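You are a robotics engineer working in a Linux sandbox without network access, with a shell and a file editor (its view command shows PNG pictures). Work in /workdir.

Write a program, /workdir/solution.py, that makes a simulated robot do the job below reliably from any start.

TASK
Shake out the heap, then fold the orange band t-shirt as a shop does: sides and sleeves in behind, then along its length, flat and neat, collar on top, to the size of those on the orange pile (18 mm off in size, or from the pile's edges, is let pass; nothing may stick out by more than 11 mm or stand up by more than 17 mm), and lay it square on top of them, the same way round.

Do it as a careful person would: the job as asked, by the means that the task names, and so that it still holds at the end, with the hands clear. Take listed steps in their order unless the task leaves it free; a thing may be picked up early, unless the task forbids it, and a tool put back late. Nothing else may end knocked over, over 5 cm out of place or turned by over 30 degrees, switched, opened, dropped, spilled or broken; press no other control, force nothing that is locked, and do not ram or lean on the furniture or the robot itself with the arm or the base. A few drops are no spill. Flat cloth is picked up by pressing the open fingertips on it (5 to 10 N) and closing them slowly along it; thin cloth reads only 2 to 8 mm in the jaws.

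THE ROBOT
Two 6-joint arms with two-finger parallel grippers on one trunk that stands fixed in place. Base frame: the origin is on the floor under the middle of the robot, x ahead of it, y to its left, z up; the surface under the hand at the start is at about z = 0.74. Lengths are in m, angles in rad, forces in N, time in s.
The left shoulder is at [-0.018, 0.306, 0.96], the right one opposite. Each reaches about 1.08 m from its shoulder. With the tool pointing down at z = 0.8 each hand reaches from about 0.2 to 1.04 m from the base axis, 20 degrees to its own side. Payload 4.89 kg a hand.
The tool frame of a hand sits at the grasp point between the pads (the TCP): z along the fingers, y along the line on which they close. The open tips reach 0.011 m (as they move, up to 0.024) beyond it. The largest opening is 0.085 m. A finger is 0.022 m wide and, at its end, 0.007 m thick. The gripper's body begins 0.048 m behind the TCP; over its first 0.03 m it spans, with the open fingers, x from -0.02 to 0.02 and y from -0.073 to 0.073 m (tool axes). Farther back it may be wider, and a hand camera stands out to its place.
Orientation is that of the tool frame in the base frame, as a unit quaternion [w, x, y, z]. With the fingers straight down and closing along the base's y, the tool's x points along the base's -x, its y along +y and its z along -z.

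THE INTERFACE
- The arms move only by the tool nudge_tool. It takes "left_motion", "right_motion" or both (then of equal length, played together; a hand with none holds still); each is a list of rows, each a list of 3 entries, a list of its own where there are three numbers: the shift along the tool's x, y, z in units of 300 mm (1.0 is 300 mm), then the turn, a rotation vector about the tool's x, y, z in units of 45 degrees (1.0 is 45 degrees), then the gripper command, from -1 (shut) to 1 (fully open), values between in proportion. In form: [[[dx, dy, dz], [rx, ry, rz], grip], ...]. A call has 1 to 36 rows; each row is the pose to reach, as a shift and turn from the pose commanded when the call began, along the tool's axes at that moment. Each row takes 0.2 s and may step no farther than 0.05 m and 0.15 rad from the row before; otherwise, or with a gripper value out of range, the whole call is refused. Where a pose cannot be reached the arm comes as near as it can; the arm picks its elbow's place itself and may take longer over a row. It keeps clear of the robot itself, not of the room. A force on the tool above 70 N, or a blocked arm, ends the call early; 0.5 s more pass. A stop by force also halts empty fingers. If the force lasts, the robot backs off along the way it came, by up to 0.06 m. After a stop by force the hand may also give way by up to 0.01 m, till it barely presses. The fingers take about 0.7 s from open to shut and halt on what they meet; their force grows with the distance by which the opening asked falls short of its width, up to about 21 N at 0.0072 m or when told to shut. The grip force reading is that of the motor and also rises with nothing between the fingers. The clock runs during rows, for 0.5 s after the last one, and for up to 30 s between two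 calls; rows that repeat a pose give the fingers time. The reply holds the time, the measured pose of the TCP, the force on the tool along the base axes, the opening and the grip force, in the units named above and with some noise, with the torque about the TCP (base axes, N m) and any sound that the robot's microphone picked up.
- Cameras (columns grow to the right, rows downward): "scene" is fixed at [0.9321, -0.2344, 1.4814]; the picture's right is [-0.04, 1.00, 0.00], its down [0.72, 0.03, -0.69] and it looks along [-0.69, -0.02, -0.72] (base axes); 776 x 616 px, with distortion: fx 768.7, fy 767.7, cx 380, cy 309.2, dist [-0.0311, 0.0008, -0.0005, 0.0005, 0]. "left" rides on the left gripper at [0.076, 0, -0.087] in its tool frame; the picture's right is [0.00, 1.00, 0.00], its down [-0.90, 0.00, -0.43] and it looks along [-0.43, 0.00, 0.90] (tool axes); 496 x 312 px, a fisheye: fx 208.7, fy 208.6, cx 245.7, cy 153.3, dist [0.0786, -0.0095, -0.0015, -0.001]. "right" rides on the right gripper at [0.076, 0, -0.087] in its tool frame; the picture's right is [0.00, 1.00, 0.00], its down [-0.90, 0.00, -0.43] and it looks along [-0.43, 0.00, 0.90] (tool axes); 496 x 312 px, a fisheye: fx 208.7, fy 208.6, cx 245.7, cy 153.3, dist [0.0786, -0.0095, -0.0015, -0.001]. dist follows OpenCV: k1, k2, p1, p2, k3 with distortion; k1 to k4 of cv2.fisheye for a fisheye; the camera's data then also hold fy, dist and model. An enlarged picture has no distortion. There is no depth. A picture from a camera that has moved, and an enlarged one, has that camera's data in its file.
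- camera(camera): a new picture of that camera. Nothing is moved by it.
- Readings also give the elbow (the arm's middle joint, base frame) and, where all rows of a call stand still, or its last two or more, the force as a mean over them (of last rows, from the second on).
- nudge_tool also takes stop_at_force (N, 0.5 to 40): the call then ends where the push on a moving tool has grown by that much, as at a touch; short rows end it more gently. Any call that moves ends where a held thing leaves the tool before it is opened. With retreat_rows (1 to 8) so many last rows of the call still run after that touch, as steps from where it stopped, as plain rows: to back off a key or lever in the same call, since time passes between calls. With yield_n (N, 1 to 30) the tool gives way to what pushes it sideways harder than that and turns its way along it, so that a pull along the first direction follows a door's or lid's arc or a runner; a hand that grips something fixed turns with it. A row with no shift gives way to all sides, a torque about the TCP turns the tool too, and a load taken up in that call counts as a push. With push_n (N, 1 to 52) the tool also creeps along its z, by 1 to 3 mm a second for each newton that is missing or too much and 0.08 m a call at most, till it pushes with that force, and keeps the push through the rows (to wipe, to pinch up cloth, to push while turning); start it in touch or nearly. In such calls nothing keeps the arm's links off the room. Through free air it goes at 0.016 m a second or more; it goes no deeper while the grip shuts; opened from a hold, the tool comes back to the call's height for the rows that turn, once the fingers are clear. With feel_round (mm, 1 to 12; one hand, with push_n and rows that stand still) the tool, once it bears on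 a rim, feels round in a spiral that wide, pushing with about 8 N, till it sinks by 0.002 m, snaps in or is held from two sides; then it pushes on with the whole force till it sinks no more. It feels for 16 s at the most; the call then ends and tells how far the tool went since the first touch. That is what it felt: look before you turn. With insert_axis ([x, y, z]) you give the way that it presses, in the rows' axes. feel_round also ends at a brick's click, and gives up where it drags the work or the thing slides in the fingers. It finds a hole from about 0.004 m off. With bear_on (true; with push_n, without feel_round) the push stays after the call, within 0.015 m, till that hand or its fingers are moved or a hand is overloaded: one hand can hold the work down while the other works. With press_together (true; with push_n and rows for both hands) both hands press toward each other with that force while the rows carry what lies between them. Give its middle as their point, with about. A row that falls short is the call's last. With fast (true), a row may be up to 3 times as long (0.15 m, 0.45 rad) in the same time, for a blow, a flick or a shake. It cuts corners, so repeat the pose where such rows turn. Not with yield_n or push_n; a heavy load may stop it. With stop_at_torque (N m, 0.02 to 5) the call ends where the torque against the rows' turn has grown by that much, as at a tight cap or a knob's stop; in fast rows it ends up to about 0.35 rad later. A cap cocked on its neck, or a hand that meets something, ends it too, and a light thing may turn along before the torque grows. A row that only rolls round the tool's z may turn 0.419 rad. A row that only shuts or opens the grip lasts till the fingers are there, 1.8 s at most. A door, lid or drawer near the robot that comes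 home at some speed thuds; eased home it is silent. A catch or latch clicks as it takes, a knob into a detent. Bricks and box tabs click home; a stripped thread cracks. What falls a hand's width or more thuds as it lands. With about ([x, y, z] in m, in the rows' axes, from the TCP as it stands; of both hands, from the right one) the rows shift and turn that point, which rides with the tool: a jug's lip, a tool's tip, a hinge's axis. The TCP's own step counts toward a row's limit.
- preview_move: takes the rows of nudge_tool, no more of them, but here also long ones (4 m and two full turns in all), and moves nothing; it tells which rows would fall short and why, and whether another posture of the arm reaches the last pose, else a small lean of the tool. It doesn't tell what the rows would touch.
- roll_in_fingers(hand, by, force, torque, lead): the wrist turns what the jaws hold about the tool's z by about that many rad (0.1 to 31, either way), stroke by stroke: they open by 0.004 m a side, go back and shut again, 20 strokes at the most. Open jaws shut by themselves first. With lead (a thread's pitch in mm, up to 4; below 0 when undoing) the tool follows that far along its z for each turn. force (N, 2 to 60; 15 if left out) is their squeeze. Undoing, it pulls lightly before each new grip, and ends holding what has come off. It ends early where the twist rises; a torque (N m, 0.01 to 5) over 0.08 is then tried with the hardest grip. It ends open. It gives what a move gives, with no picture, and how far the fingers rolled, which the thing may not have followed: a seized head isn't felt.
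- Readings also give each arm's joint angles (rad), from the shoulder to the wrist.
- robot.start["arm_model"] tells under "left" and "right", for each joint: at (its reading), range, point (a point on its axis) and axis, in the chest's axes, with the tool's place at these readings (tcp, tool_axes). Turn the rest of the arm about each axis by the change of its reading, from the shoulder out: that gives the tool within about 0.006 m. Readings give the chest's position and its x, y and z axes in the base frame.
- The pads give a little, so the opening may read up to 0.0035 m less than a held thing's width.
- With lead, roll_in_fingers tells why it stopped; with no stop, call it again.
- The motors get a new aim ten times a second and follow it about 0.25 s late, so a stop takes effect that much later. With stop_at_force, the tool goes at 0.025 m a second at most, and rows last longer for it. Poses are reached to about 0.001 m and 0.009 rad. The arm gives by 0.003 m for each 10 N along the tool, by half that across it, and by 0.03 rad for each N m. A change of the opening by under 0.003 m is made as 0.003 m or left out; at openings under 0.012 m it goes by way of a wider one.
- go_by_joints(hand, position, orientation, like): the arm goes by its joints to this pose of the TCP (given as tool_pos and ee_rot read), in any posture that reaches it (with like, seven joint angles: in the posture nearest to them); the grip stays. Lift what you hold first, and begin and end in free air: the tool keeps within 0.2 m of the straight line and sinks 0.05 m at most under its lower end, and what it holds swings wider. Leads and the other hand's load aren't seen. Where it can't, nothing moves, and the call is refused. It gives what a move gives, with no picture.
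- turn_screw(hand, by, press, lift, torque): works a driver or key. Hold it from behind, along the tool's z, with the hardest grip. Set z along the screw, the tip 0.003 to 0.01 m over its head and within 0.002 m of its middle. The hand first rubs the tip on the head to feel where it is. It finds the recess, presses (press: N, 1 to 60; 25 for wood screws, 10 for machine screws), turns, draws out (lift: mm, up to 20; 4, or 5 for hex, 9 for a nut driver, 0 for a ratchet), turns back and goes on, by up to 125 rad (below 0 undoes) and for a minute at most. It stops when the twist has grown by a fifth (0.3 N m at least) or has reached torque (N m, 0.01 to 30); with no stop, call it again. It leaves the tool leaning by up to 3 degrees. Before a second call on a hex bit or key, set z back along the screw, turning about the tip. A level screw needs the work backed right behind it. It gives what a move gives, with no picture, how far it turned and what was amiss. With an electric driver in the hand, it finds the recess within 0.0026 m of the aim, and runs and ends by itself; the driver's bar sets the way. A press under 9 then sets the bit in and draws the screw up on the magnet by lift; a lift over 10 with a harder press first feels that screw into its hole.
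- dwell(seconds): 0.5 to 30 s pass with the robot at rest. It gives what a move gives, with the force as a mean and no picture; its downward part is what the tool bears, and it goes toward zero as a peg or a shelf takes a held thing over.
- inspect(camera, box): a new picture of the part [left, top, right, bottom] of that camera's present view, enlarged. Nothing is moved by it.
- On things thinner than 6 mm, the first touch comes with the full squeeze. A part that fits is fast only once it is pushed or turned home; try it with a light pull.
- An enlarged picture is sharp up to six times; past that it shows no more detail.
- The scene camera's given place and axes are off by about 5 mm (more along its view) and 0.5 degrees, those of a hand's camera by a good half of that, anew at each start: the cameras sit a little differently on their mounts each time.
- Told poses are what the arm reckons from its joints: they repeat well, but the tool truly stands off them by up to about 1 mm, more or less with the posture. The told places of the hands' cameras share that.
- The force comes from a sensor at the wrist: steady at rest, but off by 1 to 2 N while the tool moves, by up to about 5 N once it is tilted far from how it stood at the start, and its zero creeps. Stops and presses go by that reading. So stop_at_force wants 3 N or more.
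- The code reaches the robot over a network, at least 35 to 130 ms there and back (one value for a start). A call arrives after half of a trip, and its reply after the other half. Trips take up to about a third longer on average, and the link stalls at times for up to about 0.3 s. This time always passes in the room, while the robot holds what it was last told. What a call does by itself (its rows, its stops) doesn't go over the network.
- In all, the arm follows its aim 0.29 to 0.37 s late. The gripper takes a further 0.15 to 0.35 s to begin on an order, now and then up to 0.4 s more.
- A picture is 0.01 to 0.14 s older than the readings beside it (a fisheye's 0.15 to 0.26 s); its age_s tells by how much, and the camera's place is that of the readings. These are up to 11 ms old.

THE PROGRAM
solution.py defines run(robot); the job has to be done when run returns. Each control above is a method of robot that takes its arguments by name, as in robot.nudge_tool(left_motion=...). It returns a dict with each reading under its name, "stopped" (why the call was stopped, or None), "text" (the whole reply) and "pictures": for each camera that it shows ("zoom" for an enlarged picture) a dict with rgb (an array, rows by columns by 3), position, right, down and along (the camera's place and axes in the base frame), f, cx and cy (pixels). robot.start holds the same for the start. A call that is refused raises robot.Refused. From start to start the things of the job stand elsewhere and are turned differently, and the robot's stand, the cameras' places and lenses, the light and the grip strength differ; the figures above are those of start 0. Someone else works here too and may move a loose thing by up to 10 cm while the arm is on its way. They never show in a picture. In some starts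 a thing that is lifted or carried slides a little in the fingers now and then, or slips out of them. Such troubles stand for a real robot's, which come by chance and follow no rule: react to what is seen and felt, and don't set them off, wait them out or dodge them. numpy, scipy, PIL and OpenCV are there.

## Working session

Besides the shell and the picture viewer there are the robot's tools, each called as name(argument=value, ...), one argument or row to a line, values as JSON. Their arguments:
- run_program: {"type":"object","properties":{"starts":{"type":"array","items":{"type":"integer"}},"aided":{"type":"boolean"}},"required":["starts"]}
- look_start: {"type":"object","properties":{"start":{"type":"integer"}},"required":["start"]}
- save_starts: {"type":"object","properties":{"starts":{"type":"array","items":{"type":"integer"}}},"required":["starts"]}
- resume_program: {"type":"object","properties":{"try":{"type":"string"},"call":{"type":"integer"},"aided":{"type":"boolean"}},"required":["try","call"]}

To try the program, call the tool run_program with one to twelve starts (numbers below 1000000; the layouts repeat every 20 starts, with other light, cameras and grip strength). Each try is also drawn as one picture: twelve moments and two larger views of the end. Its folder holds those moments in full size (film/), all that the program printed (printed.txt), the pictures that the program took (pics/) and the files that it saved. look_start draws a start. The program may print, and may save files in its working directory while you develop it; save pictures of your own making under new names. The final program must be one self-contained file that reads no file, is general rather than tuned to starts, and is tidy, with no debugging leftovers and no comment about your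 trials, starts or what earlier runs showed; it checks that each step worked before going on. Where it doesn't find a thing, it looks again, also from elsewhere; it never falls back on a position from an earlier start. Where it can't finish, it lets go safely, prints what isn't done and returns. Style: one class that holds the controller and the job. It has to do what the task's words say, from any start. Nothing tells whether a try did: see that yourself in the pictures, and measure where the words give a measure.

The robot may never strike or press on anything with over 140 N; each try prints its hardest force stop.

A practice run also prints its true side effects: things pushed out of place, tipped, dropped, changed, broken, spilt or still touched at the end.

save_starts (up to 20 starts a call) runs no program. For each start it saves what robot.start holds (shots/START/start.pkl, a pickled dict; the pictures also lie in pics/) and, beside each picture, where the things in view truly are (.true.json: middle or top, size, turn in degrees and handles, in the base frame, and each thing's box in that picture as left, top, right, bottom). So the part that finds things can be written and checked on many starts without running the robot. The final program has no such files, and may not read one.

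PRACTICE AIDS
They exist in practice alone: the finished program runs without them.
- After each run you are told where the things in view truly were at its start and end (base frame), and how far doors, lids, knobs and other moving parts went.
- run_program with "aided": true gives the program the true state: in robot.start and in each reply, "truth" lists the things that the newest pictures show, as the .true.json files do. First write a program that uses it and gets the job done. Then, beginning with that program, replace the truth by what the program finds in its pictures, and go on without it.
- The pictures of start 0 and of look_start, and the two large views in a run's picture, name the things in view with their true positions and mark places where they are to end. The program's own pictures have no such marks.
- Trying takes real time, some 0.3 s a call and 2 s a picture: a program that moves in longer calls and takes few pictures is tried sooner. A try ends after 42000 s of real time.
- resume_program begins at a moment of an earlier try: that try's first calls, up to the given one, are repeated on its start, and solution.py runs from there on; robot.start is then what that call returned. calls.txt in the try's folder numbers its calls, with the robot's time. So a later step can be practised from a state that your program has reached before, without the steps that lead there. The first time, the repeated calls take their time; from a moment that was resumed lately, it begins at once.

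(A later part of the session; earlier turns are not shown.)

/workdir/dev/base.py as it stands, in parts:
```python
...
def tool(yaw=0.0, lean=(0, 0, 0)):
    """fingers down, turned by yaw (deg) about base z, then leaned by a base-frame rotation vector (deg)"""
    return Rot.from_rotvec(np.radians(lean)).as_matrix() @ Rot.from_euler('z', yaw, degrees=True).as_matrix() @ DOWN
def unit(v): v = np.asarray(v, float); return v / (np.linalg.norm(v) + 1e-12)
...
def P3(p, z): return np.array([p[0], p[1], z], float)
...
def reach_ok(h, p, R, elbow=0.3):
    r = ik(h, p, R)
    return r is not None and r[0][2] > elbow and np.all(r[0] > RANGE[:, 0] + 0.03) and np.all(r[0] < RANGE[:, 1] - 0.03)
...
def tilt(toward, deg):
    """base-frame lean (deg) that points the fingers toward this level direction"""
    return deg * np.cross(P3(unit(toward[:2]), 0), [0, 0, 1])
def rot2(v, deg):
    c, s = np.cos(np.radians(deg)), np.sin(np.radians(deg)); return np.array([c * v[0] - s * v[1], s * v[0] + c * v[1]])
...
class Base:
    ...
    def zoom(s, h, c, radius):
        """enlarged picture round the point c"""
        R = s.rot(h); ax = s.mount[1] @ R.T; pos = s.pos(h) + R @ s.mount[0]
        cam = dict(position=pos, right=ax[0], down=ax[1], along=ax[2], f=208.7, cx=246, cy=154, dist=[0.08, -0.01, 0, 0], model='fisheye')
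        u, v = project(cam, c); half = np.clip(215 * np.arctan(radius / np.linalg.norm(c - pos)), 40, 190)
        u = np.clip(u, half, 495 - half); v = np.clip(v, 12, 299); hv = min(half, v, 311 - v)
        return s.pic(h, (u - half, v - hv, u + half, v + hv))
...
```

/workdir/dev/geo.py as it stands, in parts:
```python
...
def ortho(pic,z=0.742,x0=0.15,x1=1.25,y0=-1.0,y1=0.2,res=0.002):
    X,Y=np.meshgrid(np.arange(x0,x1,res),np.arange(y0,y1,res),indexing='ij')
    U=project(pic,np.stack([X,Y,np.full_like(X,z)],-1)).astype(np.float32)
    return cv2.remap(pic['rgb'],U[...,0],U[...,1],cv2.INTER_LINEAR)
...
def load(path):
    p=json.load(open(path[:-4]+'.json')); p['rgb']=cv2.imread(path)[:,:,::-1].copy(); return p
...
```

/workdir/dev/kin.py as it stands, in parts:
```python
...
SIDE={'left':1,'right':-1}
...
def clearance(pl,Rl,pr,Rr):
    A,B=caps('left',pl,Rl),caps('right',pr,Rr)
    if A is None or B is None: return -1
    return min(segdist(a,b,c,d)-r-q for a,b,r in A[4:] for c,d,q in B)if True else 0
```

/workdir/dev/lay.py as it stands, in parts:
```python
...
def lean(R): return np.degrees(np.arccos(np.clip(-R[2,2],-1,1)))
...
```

View /workdir/dev/o.png

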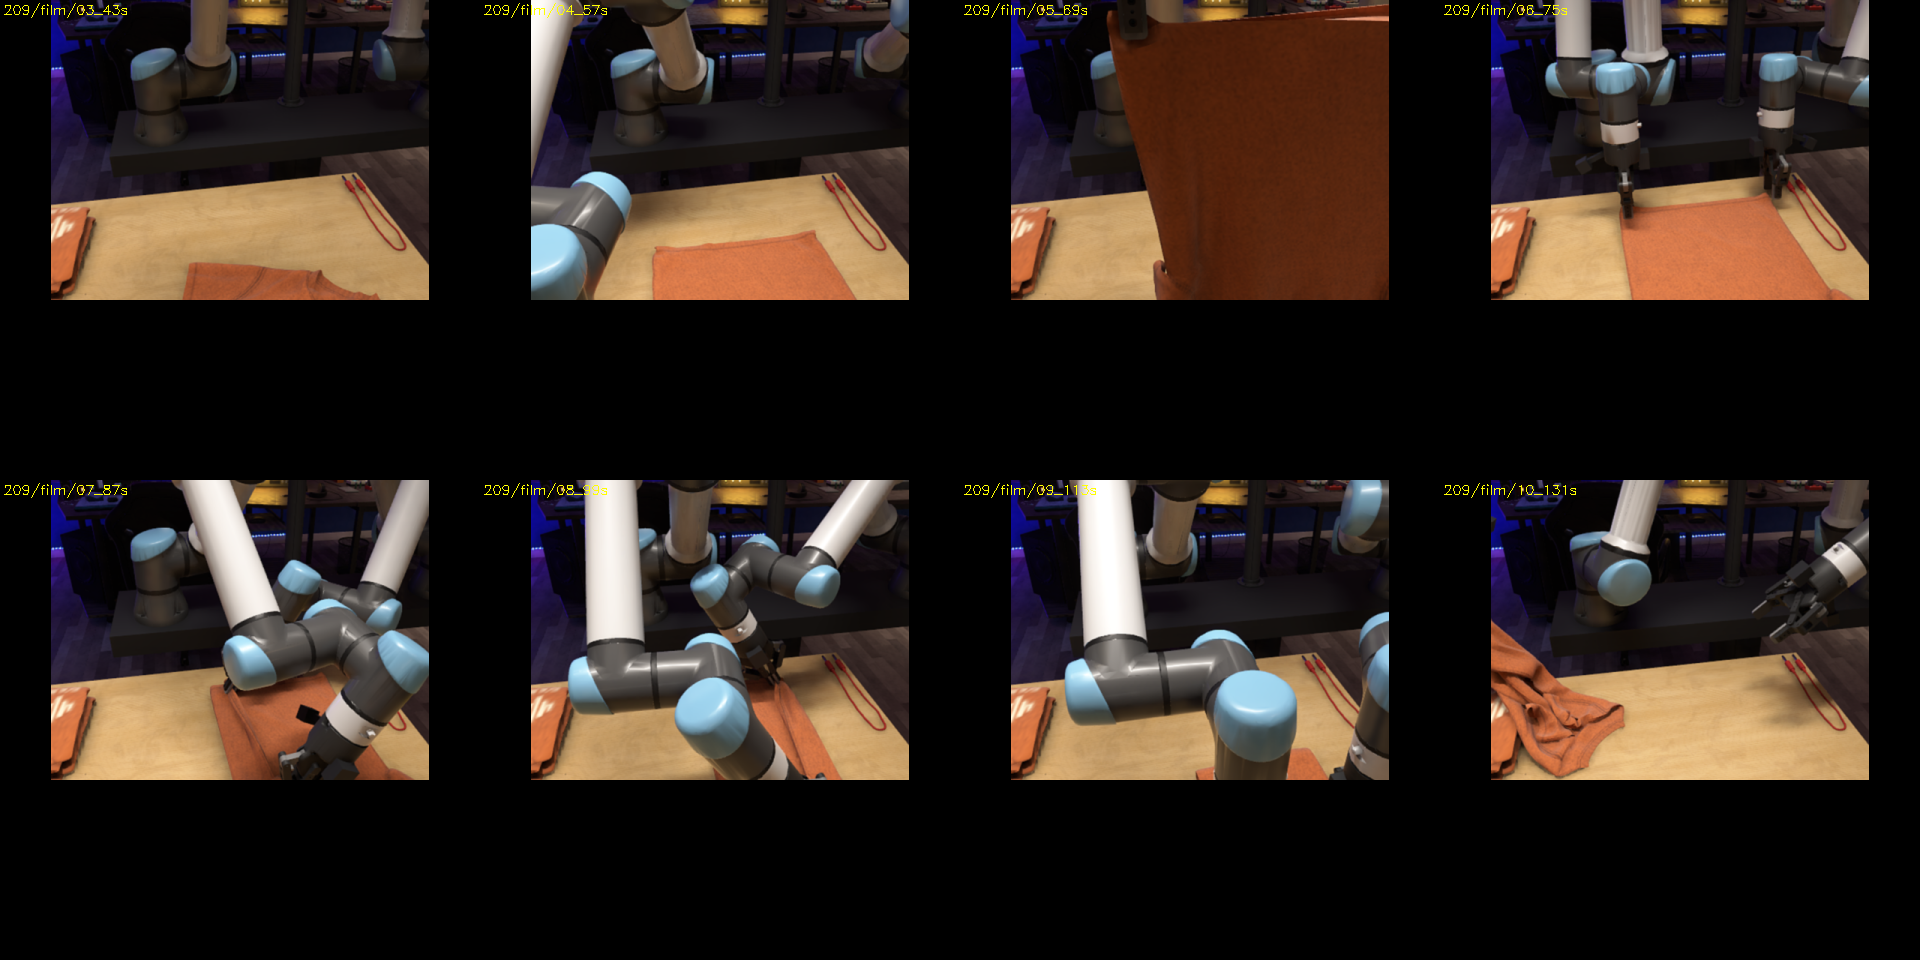

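```bash
cd /workdir/dev; cat > t3.py <<'E'
import sys,glob; sys.path.insert(0,'/workdir/dev')
exec(open('/workdir/dev/base.py').read())
def minlean(h,q,yaw=0):
    out=unit([q[0]-0.06,q[1]-0.42*SIDE[h],0])
    for a in range(0,80,3):
        R=tool(yaw,tilt(out,a))
        if reach_ok(h,q-0.024*R[:,2],R,0.2): return a
    return None
for i in range(20):
    T=[]
    for f in glob.glob(f'/workdir/shots/{i}/pics/*.true.json'):
        d=json.load(open(f)); d=d if isinstance(d,list) else d.get('things',d)
        T+=[t for t in d if 'folded' in t['name'] and t['centre'][2]>0.765]
    if not T: print(i,'none'); continue
    t=T[0]; c=np.array(t['centre'][:2]); v=rot2([1,0],t['yaw']+90); u=rot2(v,90); o=[]
    for a,b in ((0.095,-0.11),(0.095,0),(0.095,0.11),(0.06,-0.11)):
        q=P3(c+a*u+b*v,0.795); o.append((np.round(q[:2],2).tolist(),minlean('left',q)))
    q=c-0.122*v; print(i,t['yaw']+90,o,'r',round(np.hypot(q[0]-.06,q[1]+.42),2))
E
python3 t3.py; for k in 201:4 206:5 206:6 207:5; do grep -B1 "== ${k#*:} " ../runs/005_start${k%:*}/log.txt | head -1 | cut -c1-200; done
```

```text
0 0.0 [([0.31, -0.61], 39), ([0.42, -0.61], 57), ([0.53, -0.61], None), ([0.31, -0.65], None)] r 0.37
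1 7.0 [([0.33, -0.58], 30), ([0.44, -0.57], 39), ([0.55, -0.56], 54), ([0.33, -0.62], 42)] r 0.37
2 0.0 [([0.33, -0.53], 18), ([0.44, -0.53], 24), ([0.55, -0.53], 39), ([0.33, -0.56], 24)] r 0.33
3 17.0 [([0.32, -0.59], 33), ([0.42, -0.56], 33), ([0.53, -0.53], 36), ([0.33, -0.63], 45)] r 0.38
4 11.0 [([0.35, -0.58], 30), ([0.46, -0.56], 36), ([0.57, -0.53], 48), ([0.36, -0.61], 42)] r 0.39
5 -12.0 [([0.39, -0.5], 15), ([0.5, -0.52], 30), ([0.61, -0.54], None), ([0.39, -0.53], 21)] r 0.35
6 -20.0 [([0.41, -0.5], 15), ([0.51, -0.53], 36), ([0.61, -0.57], None), ([0.39, -0.53], 21)] r 0.34
7 4.0 [([0.32, -0.55], 21), ([0.43, -0.54], 30), ([0.54, -0.54], 42), ([0.33, -0.59], 30)] r 0.34
8 -16.0 [([0.37, -0.51], 15), ([0.47, -0.54], 33), ([0.58, -0.57], None), ([0.36, -0.55], 21)] r 0.32
9 -6.0 [([0.33, -0.58], 30), ([0.44, -0.59], 45), ([0.55, -0.6], None), ([0.33, -0.61], 39)] r 0.35
10 -5.0 [([0.36, -0.54], 21), ([0.47, -0.55], 36), ([0.58, -0.56], None), ([0.36, -0.58], 30)] r 0.35
11 0.0 [([0.34, -0.58], 30), ([0.45, -0.58], 45), ([0.56, -0.58], None), ([0.34, -0.62], 42)] r 0.37
12 -14.0 [([0.35, -0.52], 15), ([0.46, -0.55], 33), ([0.56, -0.57], None), ([0.34, -0.55], 24)] r 0.32
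13 22.0 [([0.35, -0.58], 33), ([0.45, -0.54], 30), ([0.55, -0.5], 33), ([0.36, -0.61], 45)] r 0.4
14 -7.0 [([0.36, -0.56], 27), ([0.47, -0.57], 42), ([0.58, -0.58], None), ([0.36, -0.59], 36)] r 0.36
15 15.0 [([0.36, -0.57], 30), ([0.46, -0.54], 33), ([0.57, -0.51], 39), ([0.37, -0.6], 42)] r 0.4
16 -5.0 [([0.35, -0.53], 18), ([0.46, -0.54], 30), ([0.57, -0.55], 60), ([0.35, -0.56], 27)] r 0.34
17 -16.0 [([0.36, -0.52], 15), ([0.47, -0.55], 33), ([0.57, -0.58], None), ([0.35, -0.55], 24)] r 0.32
18 19.0 [([0.36, -0.57], 30), ([0.47, -0.54], 30), ([0.57, -0.5], 33), ([0.37, -0.6], 42)] r 0.4
19 19.0 [([0.35, -0.58], 30), ([0.45, -0.54], 30), ([0.55, -0.51], 33), ([0.36, -0.61], 42)] r 0.4
    T {"own_corners": [[0.801,-0.044,0.752],[0.473,-0.011,0.754],[0.462,-0.323,0.741],[0.839,-0.386,0.745]],"neck": [0.566,-0.388,0.742],"lies_open": 0.81,"top_z": 0.769}
    T {"own_corners": [[0.477,0.007,0.753],[0.788,-0.107,0.756],[0.799,-0.362,0.754],[0.348,-0.313,0.743]],"neck": [0.585,-0.467,0.742],"lies_open": 0.89,"top_z": 0.773}
    T {"own_corners": [[0.807,-0.017,0.756],[0.482,0.018,0.742],[0.431,-0.273,0.749],[0.798,-0.414,0.753]],"neck": [0.564,-0.434,0.742],"lies_open": 0.87,"top_z": 0.781}
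    T {"own_corners": [[0.825,-0.043,0.75],[0.517,0.009,0.742],[0.509,-0.316,0.741],[0.796,-0.402,0.758]],"neck": [0.548,-0.452,0.751],"lies_open": 0.85,"top_z": 0.766}
```

```bash
cd /workdir/dev
cat > data.py <<'E'
import glob,json,os,re,sys,numpy as np,cv2
sys.path.insert(0,'/workdir/dev')
from geo import load
def surveys(run):
    """(tag, picture path, truth, previous action) for each survey picture"""
    for d in sorted(glob.glob(f'/workdir/runs/{run}_start*')):
        pics=sorted(glob.glob(d+'/pics/*.png')); pics=[p for p in pics if not os.path.basename(p).startswith('000')]
        zooms=[p for p in pics if 'zoom' in p]; L=open(d+'/log.txt').read().split('\n'); k=-1; T=None; act=''; prev=''
        for l in L:
            if l.startswith('#'):
                w=l.split()[3]
                if w=='pic': k+=1; first=prev.startswith('view'); cur=k
                elif w.startswith(('lay','side','length','place')): act=w.split('(')[0]
                prev=w
            if l.strip().startswith('T '):
                T=json.loads(l.strip()[2:])
                if first and cur<len(zooms): yield d.split('start')[-1]+':'+os.path.basename(zooms[cur])[:3],zooms[cur],T,act; act=''
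if __name__=='__main__':
    for run in ('004','005'):
        S=list(surveys(run)); print(run,len(S))
E
python3 data.py; head -12 ../runs/004_start103/log.txt | cut -c1-150; ls ../runs/004_start103/pics | head -20 | tr '\n' ' '; cat ../runs/005_start209/pics/003_zoom.json
```

```text
004 48
005 100
cfg 0.06 1 2
#1 [5s] t=1.7 view(4)  l [0.499,0.17,1.0] F[-0.1,-0.2,0.2] w0.0853 | r [0.53,-0.45,1.2] F[0.8,-0.7,-0.4] w0.0853
#2 [8s] t=1.7 pic right  l [0.499,0.17,1.0] F[-0.1,-0.2,0.2] w0.0853 | r [0.53,-0.45,1.2] F[0.8,-0.7,-0.4] w0.0853
    T {"own_corners": [[0.438,-0.326,0.742],[0.514,-0.307,0.741],[0.536,-0.428,0.741],[0.458,-0.257,0.743]],"neck": [0.61,-0.383,0.741],"lies_open": 0
    area 0.031332
#3 [78s] t=3.8 down(6)  l [0.499,0.17,1.0] F[-0.2,0.0,0.5] w0.0853 | r [0.434,-0.308,0.767] F[0.7,-0.7,3.7] w0.0608
#4 [448s] t=7.7 pinch(7)  l [0.499,0.17,1.0] F[-0.2,0.2,0.3] w0.0853 | r [0.434,-0.308,0.77] F[0.8,-0.4,8.2] w0.0071
#5 [658s] t=11.4 lift(14)  l [0.5,0.171,0.999] F[0.1,0.7,0.5] w0.0853 | r [0.503,-0.197,1.416] F[0.7,-0.3,-0.4] w0.0069
#6 [663s] t=11.4 pic left  l [0.5,0.171,0.999] F[0.1,0.7,0.5] w0.0853 | r [0.503,-0.197,1.416] F[0.7,-0.3,-0.4] w0.0069
    T {"own_corners": [[0.498,-0.24,1.25],[0.577,-0.244,1.132],[0.534,-0.19,1.052],[0.457,-0.197,1.247]],"neck": [0.477,-0.164,1.158],"lies_open": 0.1
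    held 0.0069
#7 [832s] t=14.6 lay(12)  l [0.5,0.17,1.0] F[-0.2,0.0,0.0] w0.0853 | r [0.88,-0.498,0.786] F[-0.2,0.2,1.5] w0.0071
000_left.json 000_left.png 000_right.json 000_right.png 000_scene.json 000_scene.png 002_zoom.json 002_zoom.png 007_zoom.json 007_zoom.png 012_zoom.json 012_zoom.png 018_zoom.json 018_zoom.png 023_zoom.json 023_zoom.png 030_scene.json 030_scene.png 036_zoom.json 036_zoom.png cat: ../runs/005_start209/pics/003_zoom.json: No such file or directory
```

```bash
cd /workdir/dev; cat ../runs/005_start209/pics/002_zoom.json; echo; cat > t4.py <<'E'
from data import *
from geo import ortho,save
from scipy.spatial.transform import Rotation as Rot
rows=[]
for d in sorted(glob.glob('/workdir/runs/00[45]_start*')):
    p=load(sorted(glob.glob(d+'/pics/*zoom.png'))[0]); im=cv2.GaussianBlur(ortho(p,0.745).astype('f4'),(0,0),0.6)+1
    def box(x0,x1,y0,y1): return im[int((x0-.15)*500):int((x1-.15)*500),int((y0+1)*500):int((y1+1)*500)].reshape(-1,3)
    ch=lambda a:np.stack([np.log(a[:,1]/a[:,0]),np.log(a[:,2]/a[:,0])],1)
    w=box(0.68,0.85,-0.6,-0.1); wm=np.median(ch(w),0); s=box(0.47,0.54,-0.37,-0.31); 
    a=box(0.3,0.36,0.02,0.07); a=a[a[:,0]>20]; red=np.percentile(ch(a)-wm,8,0) if len(a) else [0,0]
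    pl=box(0.33,0.55,-0.75,-0.58); c=ch(pl)-wm; pr=c[np.argsort(-pl[:,2])[:300]]
    allw=np.vstack([box(0.27,0.85,-0.2,-0.02),w,box(0.27,0.38,-0.45,-0.2)]); allw=allw[allw[:,0]>20]
    print(d[-3:],np.median(w,0).round(),wm.round(2),'wood1%',np.percentile(ch(allw)-wm,0.5,0).round(2),'shirt',np.median(ch(s)-wm,0).round(2),np.percentile(ch(s)-wm,90,0).round(2),'pile',np.median(c,0).round(2),'print',np.median(pr,0).round(2),'red',np.round(red,2))
E
python3 t4.py
```

```text
{"position": [0.4829, -0.45, 1.2855], "right": [-0.0013, 1.0, -0.0026], "down": [0.902, 0.0023, 0.4316], "along": [0.4316, -0.0018, -0.902], "f": 280.2, "cx": 247.1, "cy": 402.8, "age_s": 0.183}
100 [200. 163. 108.] [-0.21 -0.62] wood1% [-0.03 -0.09] shirt [-0.43 -0.51] [-0.4  -0.39] pile [-0.44 -0.65] print [0.1  0.31] red [0 0]
101 [196. 153. 103.] [-0.25 -0.64] wood1% [-0.05 -0.1 ] shirt [-0.42 -0.53] [-0.39 -0.4 ] pile [-0.44 -0.66] print [0.09 0.3 ] red [0 0]
102 [218. 172. 119.] [-0.24 -0.61] wood1% [-0.1 -0.1] shirt [-0.43 -0.51] [-0.4  -0.41] pile [-0.44 -0.66] print [0.1  0.31] red [0 0]
103 [197. 156. 107.] [-0.23 -0.61] wood1% [-0.05 -0.1 ] shirt [-0.44 -0.5 ] [-0.4 -0.4] pile [-0.43 -0.65] print [0.1  0.31] red [0 0]
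104 [213. 160. 105.] [-0.29 -0.71] wood1% [-0.05 -0.11] shirt [-0.42 -0.54] [-0.39 -0.42] pile [-0.29 -0.33] print [0.11 0.33] red [0 0]
105 [180. 135.  86.] [-0.28 -0.73] wood1% [-0.08 -0.1 ] shirt [-0.43 -0.55] [-0.39 -0.41] pile [-0.26 -0.29] print [0.12 0.35] red [0 0]
106 [204. 162. 113.] [-0.23 -0.59] wood1% [-0.04 -0.11] shirt [-0.41 -0.54] [-0.38 -0.4 ] pile [-0.39 -0.55] print [0.12 0.33] red [0 0]
107 [213. 160. 101.] [-0.29 -0.74] wood1% [-0.13 -0.1 ] shirt [-0.42 -0.54] [-0.39 -0.41] pile [-0.45 -0.7 ] print [0.11 0.33] red [0 0]
108 [222. 175. 114.] [-0.24 -0.67] wood1% [-0.1  -0.12] shirt [-0.41 -0.54] [-0.38 -0.38] pile [-0.44 -0.69] print [0.13 0.37] red [0 0]
109 [217. 171. 107.] [-0.24 -0.7 ] wood1% [-0.11 -0.15] shirt [-0.41 -0.54] [-0.38 -0.39] pile [-0.44 -0.68] print [0.1  0.32] red [0 0]
110 [227. 164. 102.] [-0.33 -0.8 ] wood1% [-0.05 -0.1 ] shirt [-0.42 -0.52] [-0.38 -0.37] pile [-0.41 -0.6 ] print [0.15 0.37] red [0 0]
111 [193. 156. 102.] [-0.22 -0.64] wood1% [-0.03 -0.09] shirt [-0.43 -0.51] [-0.4  -0.41] pile [-0.44 -0.66] print [0.1  0.32] red [0 0]
200 [214. 168. 113.] [-0.25 -0.64] wood1% [-0.03 -0.09] shirt [-0.42 -0.49] [-0.39 -0.39] pile [-0.44 -0.66] print [0.08 0.29] red [0 0]
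201 [237. 190. 133.] [-0.22 -0.58] wood1% [-0.05 -0.13] shirt [-0.41 -0.54] [-0.38 -0.41] pile [-0.44 -0.68] print [0.14 0.35] red [0 0]
202 [203. 156. 104.] [-0.26 -0.67] wood1% [-0.03 -0.09] shirt [-0.42 -0.5 ] [-0.39 -0.39] pile [-0.44 -0.68] print [0.08 0.3 ] red [0 0]
203 [218. 167. 106.] [-0.27 -0.72] wood1% [-0.04 -0.1 ] shirt [-0.42 -0.48] [-0.39 -0.36] pile [-0.42 -0.6 ] print [0.09 0.31] red [0 0]
204 [223. 168. 107.] [-0.28 -0.73] wood1% [-0.04 -0.1 ] shirt [-0.41 -0.53] [-0.38 -0.4 ] pile [-0.29 -0.34] print [0.12 0.34] red [0 0]
205 [240. 192. 134.] [-0.23 -0.58] wood1% [-0.04 -0.11] shirt [-0.41 -0.54] [-0.38 -0.42] pile [-0.26 -0.3 ] print [0.18 0.39] red [0 0]
206 [227. 172. 107.] [-0.28 -0.75] wood1% [-0.03 -0.1 ] shirt [-0.41 -0.53] [-0.38 -0.41] pile [-0.34 -0.44] print [0.13 0.34] red [0 0]
207 [209. 162. 101.] [-0.26 -0.72] wood1% [-0.03 -0.11] shirt [-0.41 -0.54] [-0.38 -0.41] pile [-0.44 -0.69] print [0.09 0.31] red [0 0]
208 [203. 152.  97.] [-0.29 -0.73] wood1% [-0.04 -0.1 ] shirt [-0.41 -0.53] [-0.38 -0.4 ] pile [-0.44 -0.67] print [0.09 0.3 ] red [0 0]
209 [216. 172. 116.] [-0.23 -0.62] wood1% [-0.04 -0.11] shirt [-0.41 -0.54] [-0.38 -0.42] pile [-0.43 -0.67] print [0.1 0.3] red [0 0]
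210 [223. 171. 109.] [-0.26 -0.71] wood1% [-0.03 -0.1 ] shirt [-0.41 -0.53] [-0.38 -0.41] pile [-0.43 -0.66] print [0.13 0.35] red [0 0]
211 [228. 172. 111.] [-0.28 -0.72] wood1% [-0.04 -0.12] shirt [-0.42 -0.51] [-0.39 -0.38] pile [-0.44 -0.67] print [0.13 0.34] red [0 0]
```

```bash
cd /workdir/dev; cat > t5.py <<'E'
from data import *
from geo import ortho,save
out=[]
for f in ('005_start209/pics/119_zoom.png','005_start209/pics/002_zoom.png',sorted(glob.glob('/workdir/runs/005_start201/pics/*zoom.png'))[-14].split('runs/')[1]):
    im=cv2.GaussianBlur(load('/workdir/runs/'+f)['rgb'].astype('f4'),(0,0),0.8)+1
    g=np.log(im[...,1]/im[...,0]); b=np.log(im[...,2]/im[...,0]); w=(g>-0.4)&(g<-0.15)&(im[...,0]>150); g-=np.median(g[w]); b-=np.median(b[w])
    out.append(np.hstack([im.astype('u1')[...,::-1],cv2.applyColorMap(np.clip((g+1)/1.25*255,0,255).astype('u1'),cv2.COLORMAP_TURBO),cv2.applyColorMap(np.clip((b+1)/1.5*255,0,255).astype('u1'),cv2.COLORMAP_TURBO)]))
cv2.imwrite('o.png',np.vstack(out))
E
python3 t5.py
```

```text
(no output)
```

View /workdir/dev/o.png

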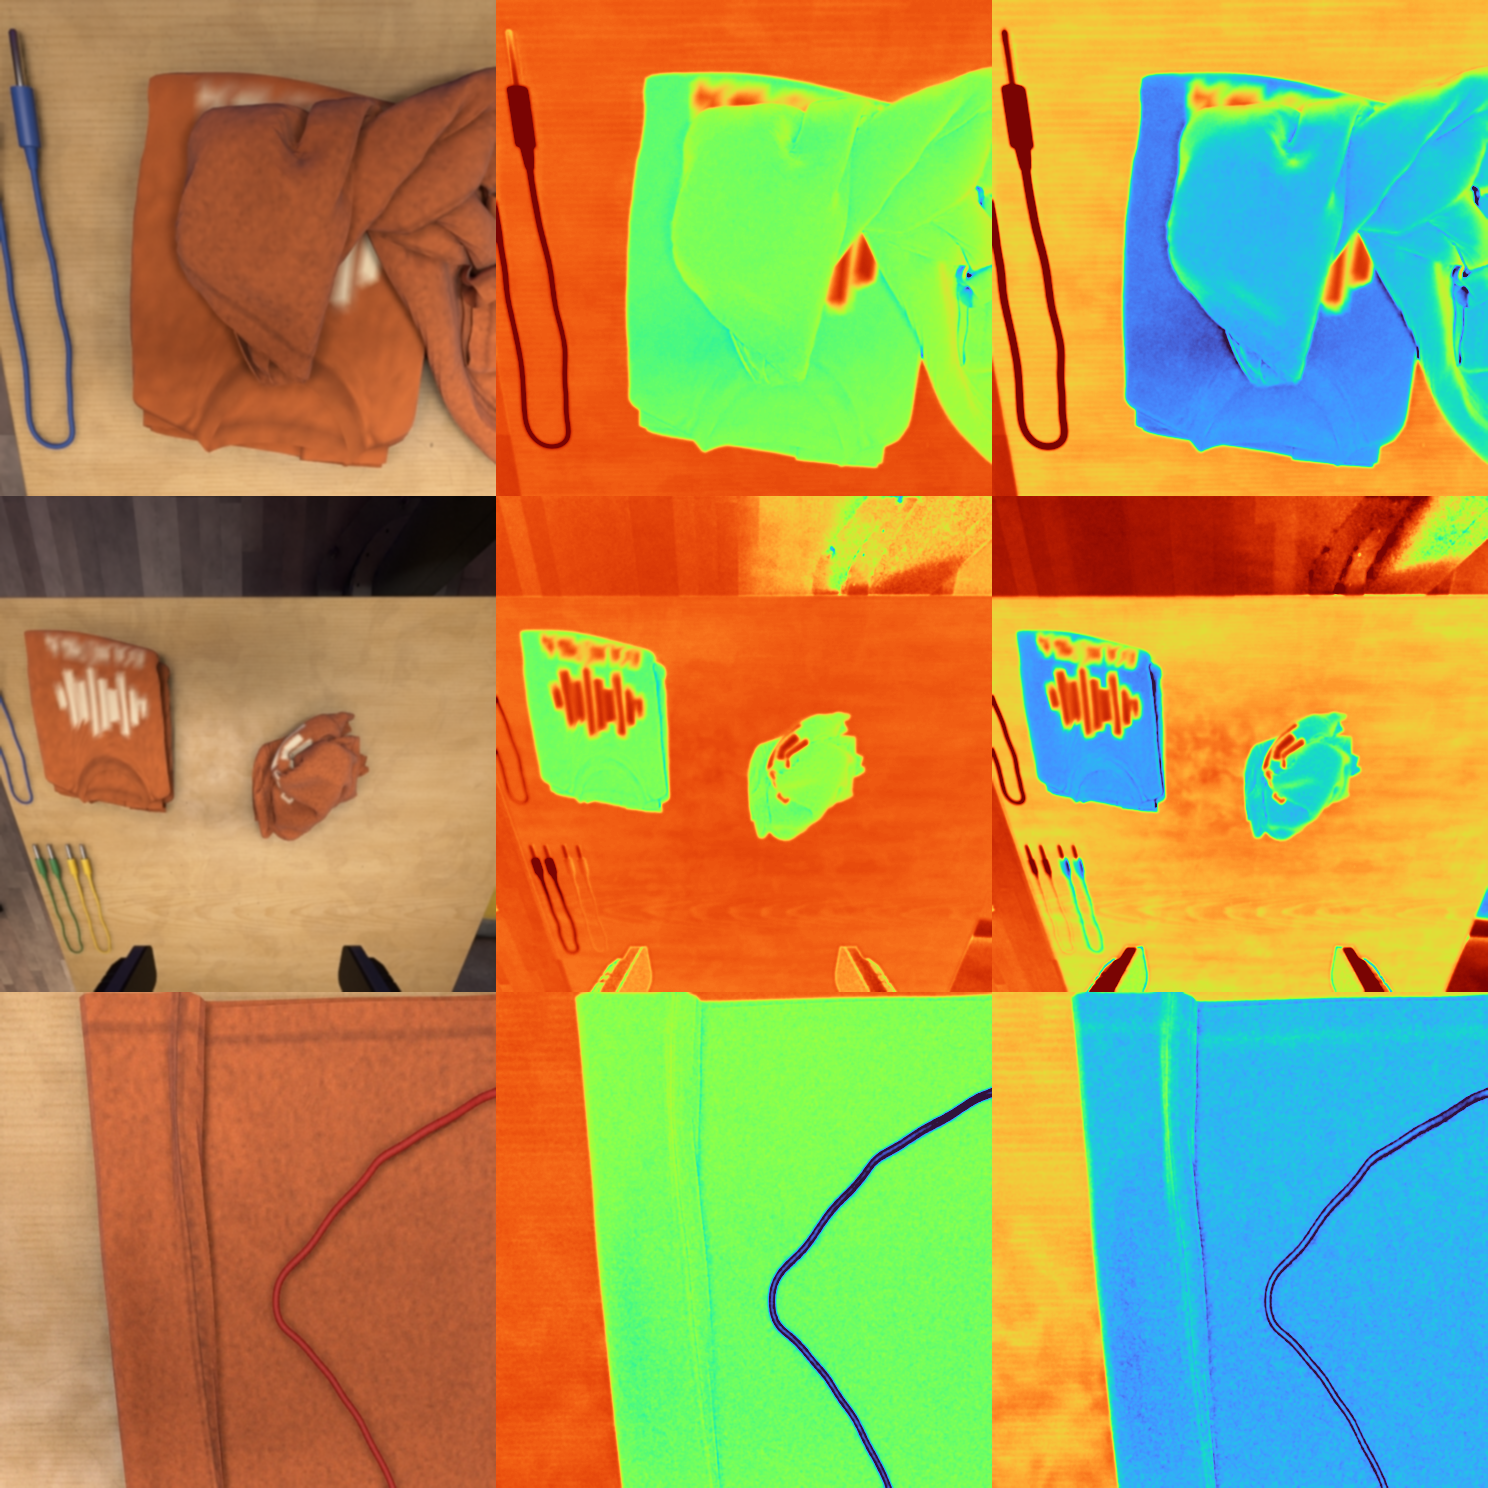

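```bash
cd /workdir/dev; cat > t6.py <<'E'
import sys,glob; sys.path.insert(0,'/workdir/dev')
exec(open('/workdir/dev/base.py').read())
def P(h,q,z,yaw,lean=(0,0)):
    out=unit([q[0]-0.06,q[1]-0.42*SIDE[h]])
    for a in range(0,80,2):
        L=np.array(lean,float)+a*out; R=tool(yaw,tilt(L,np.linalg.norm(L))); p=P3(q,0.74+z)-0.024*R[:,2]
        if reach_ok(h,p,R,0.25): return p,R,a
    return p,R,99
def chk(tag,l,r):
    a,b=P('left',*l),P('right',*r); print(f'{tag:22s} lean {a[2]:2d} {b[2]:2d} clear {clearance(a[0],a[1],b[0],b[1]):.3f}')
for xc,yh,phi in ((0.655,-0.02,270),(0.63,-0.02,270),(0.655,-0.04,258),(0.64,0.0,280)):
    v=rot2([1,0],phi); u=rot2(v,90); W=lambda a,b:np.array([xc,yh])+a*u+b*v; y0=phi-270
    print(xc,yh,phi)
    chk('far side',(W(.16,.02),0,y0-90),(W(.26,.34),0,y0+90)); chk('near side',(W(-.16,.02),0,y0-90),(W(-.26,.34),0,y0+90))
    chk('near folded',(W(-.06,.02),0,y0-90),(W(.04,.34),0,y0+90)); 
    for ll,lr in (((0,0),(0,0)),((10,0),(0,0)),((15,0),(-10,0)),((15,0),(0,0))):
        print(' leans',ll,lr)
        for b,z in ((0.01,0),(0.1,0.13),(0.23,0.17),(0.35,0.13),(0.43,0.015)): chk(f'  A {b}',(W(-.085,b),z,y0,ll),(W(.085,b),z,y0,lr))
        chk('  fold edge',(W(-.085,.24),0,y0,ll),(W(.085,.24),0,y0,lr))
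E
python3 t6.py | head -64
```

```text
0.655 -0.02 270
far side               lean  0  0 clear 0.218
near side              lean  0  0 clear 0.239
near folded            lean  0  0 clear 0.215
 leans (0, 0) (0, 0)
  A 0.01               lean  0  0 clear -0.010
  A 0.1                lean  0  0 clear -0.017
  A 0.23               lean  0  0 clear -0.023
  A 0.35               lean  8  0 clear 0.000
  A 0.43               lean 22  0 clear 0.044
  fold edge            lean  0  0 clear -0.023
 leans (10, 0) (0, 0)
  A 0.01               lean  0  0 clear 0.033
  A 0.1                lean  0  0 clear 0.027
  A 0.23               lean  0  0 clear 0.022
  A 0.35               lean  4  0 clear 0.030
  A 0.43               lean 18  0 clear 0.059
  fold edge            lean  0  0 clear 0.022
 leans (15, 0) (-10, 0)
  A 0.01               lean  0  0 clear 0.074
  A 0.1                lean  0  0 clear 0.074
  A 0.23               lean  0  0 clear 0.056
  A 0.35               lean  0  0 clear 0.022
  A 0.43               lean 16  0 clear 0.090
  fold edge            lean  0  0 clear 0.074
 leans (15, 0) (0, 0)
  A 0.01               lean  0  0 clear 0.049
  A 0.1                lean  0  0 clear 0.048
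  A 0.23               lean  0  0 clear 0.044
  A 0.35               lean  0  0 clear 0.016
  A 0.43               lean 16  0 clear 0.065
  fold edge            lean  0  0 clear 0.044
0.63 -0.02 270
far side               lean  0  0 clear 0.218
near side              lean  0  0 clear 0.239
near folded            lean  0  0 clear 0.215
 leans (0, 0) (0, 0)
  A 0.01               lean  0  0 clear -0.009
  A 0.1                lean  0  0 clear -0.016
  A 0.23               lean  0  0 clear -0.022
  A 0.35               lean  6  0 clear -0.007
  A 0.43               lean 18  0 clear 0.029
  fold edge            lean  0  0 clear -0.023
 leans (10, 0) (0, 0)
  A 0.01               lean  0  0 clear 0.034
  A 0.1                lean  0  0 clear 0.027
  A 0.23               lean  0  0 clear 0.022
  A 0.35               lean  0  0 clear 0.013
  A 0.43               lean 14  0 clear 0.054
  fold edge            lean  0  0 clear 0.022
 leans (15, 0) (-10, 0)
  A 0.01               lean  0  0 clear 0.074
  A 0.1                lean  0  0 clear 0.074
  A 0.23               lean  0  0 clear 0.059
  A 0.35               lean  0  0 clear 0.025
  A 0.43               lean 12  0 clear 0.085
  fold edge            lean  0  0 clear 0.074
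 leans (15, 0) (0, 0)
  A 0.01               lean  0  0 clear 0.049
  A 0.1                lean  0  0 clear 0.049
  A 0.23               lean  0  0 clear 0.044
  A 0.35               lean  0  0 clear 0.017
  A 0.43               lean 12  0 clear 0.060
  fold edge            lean  0  0 clear 0.044
```

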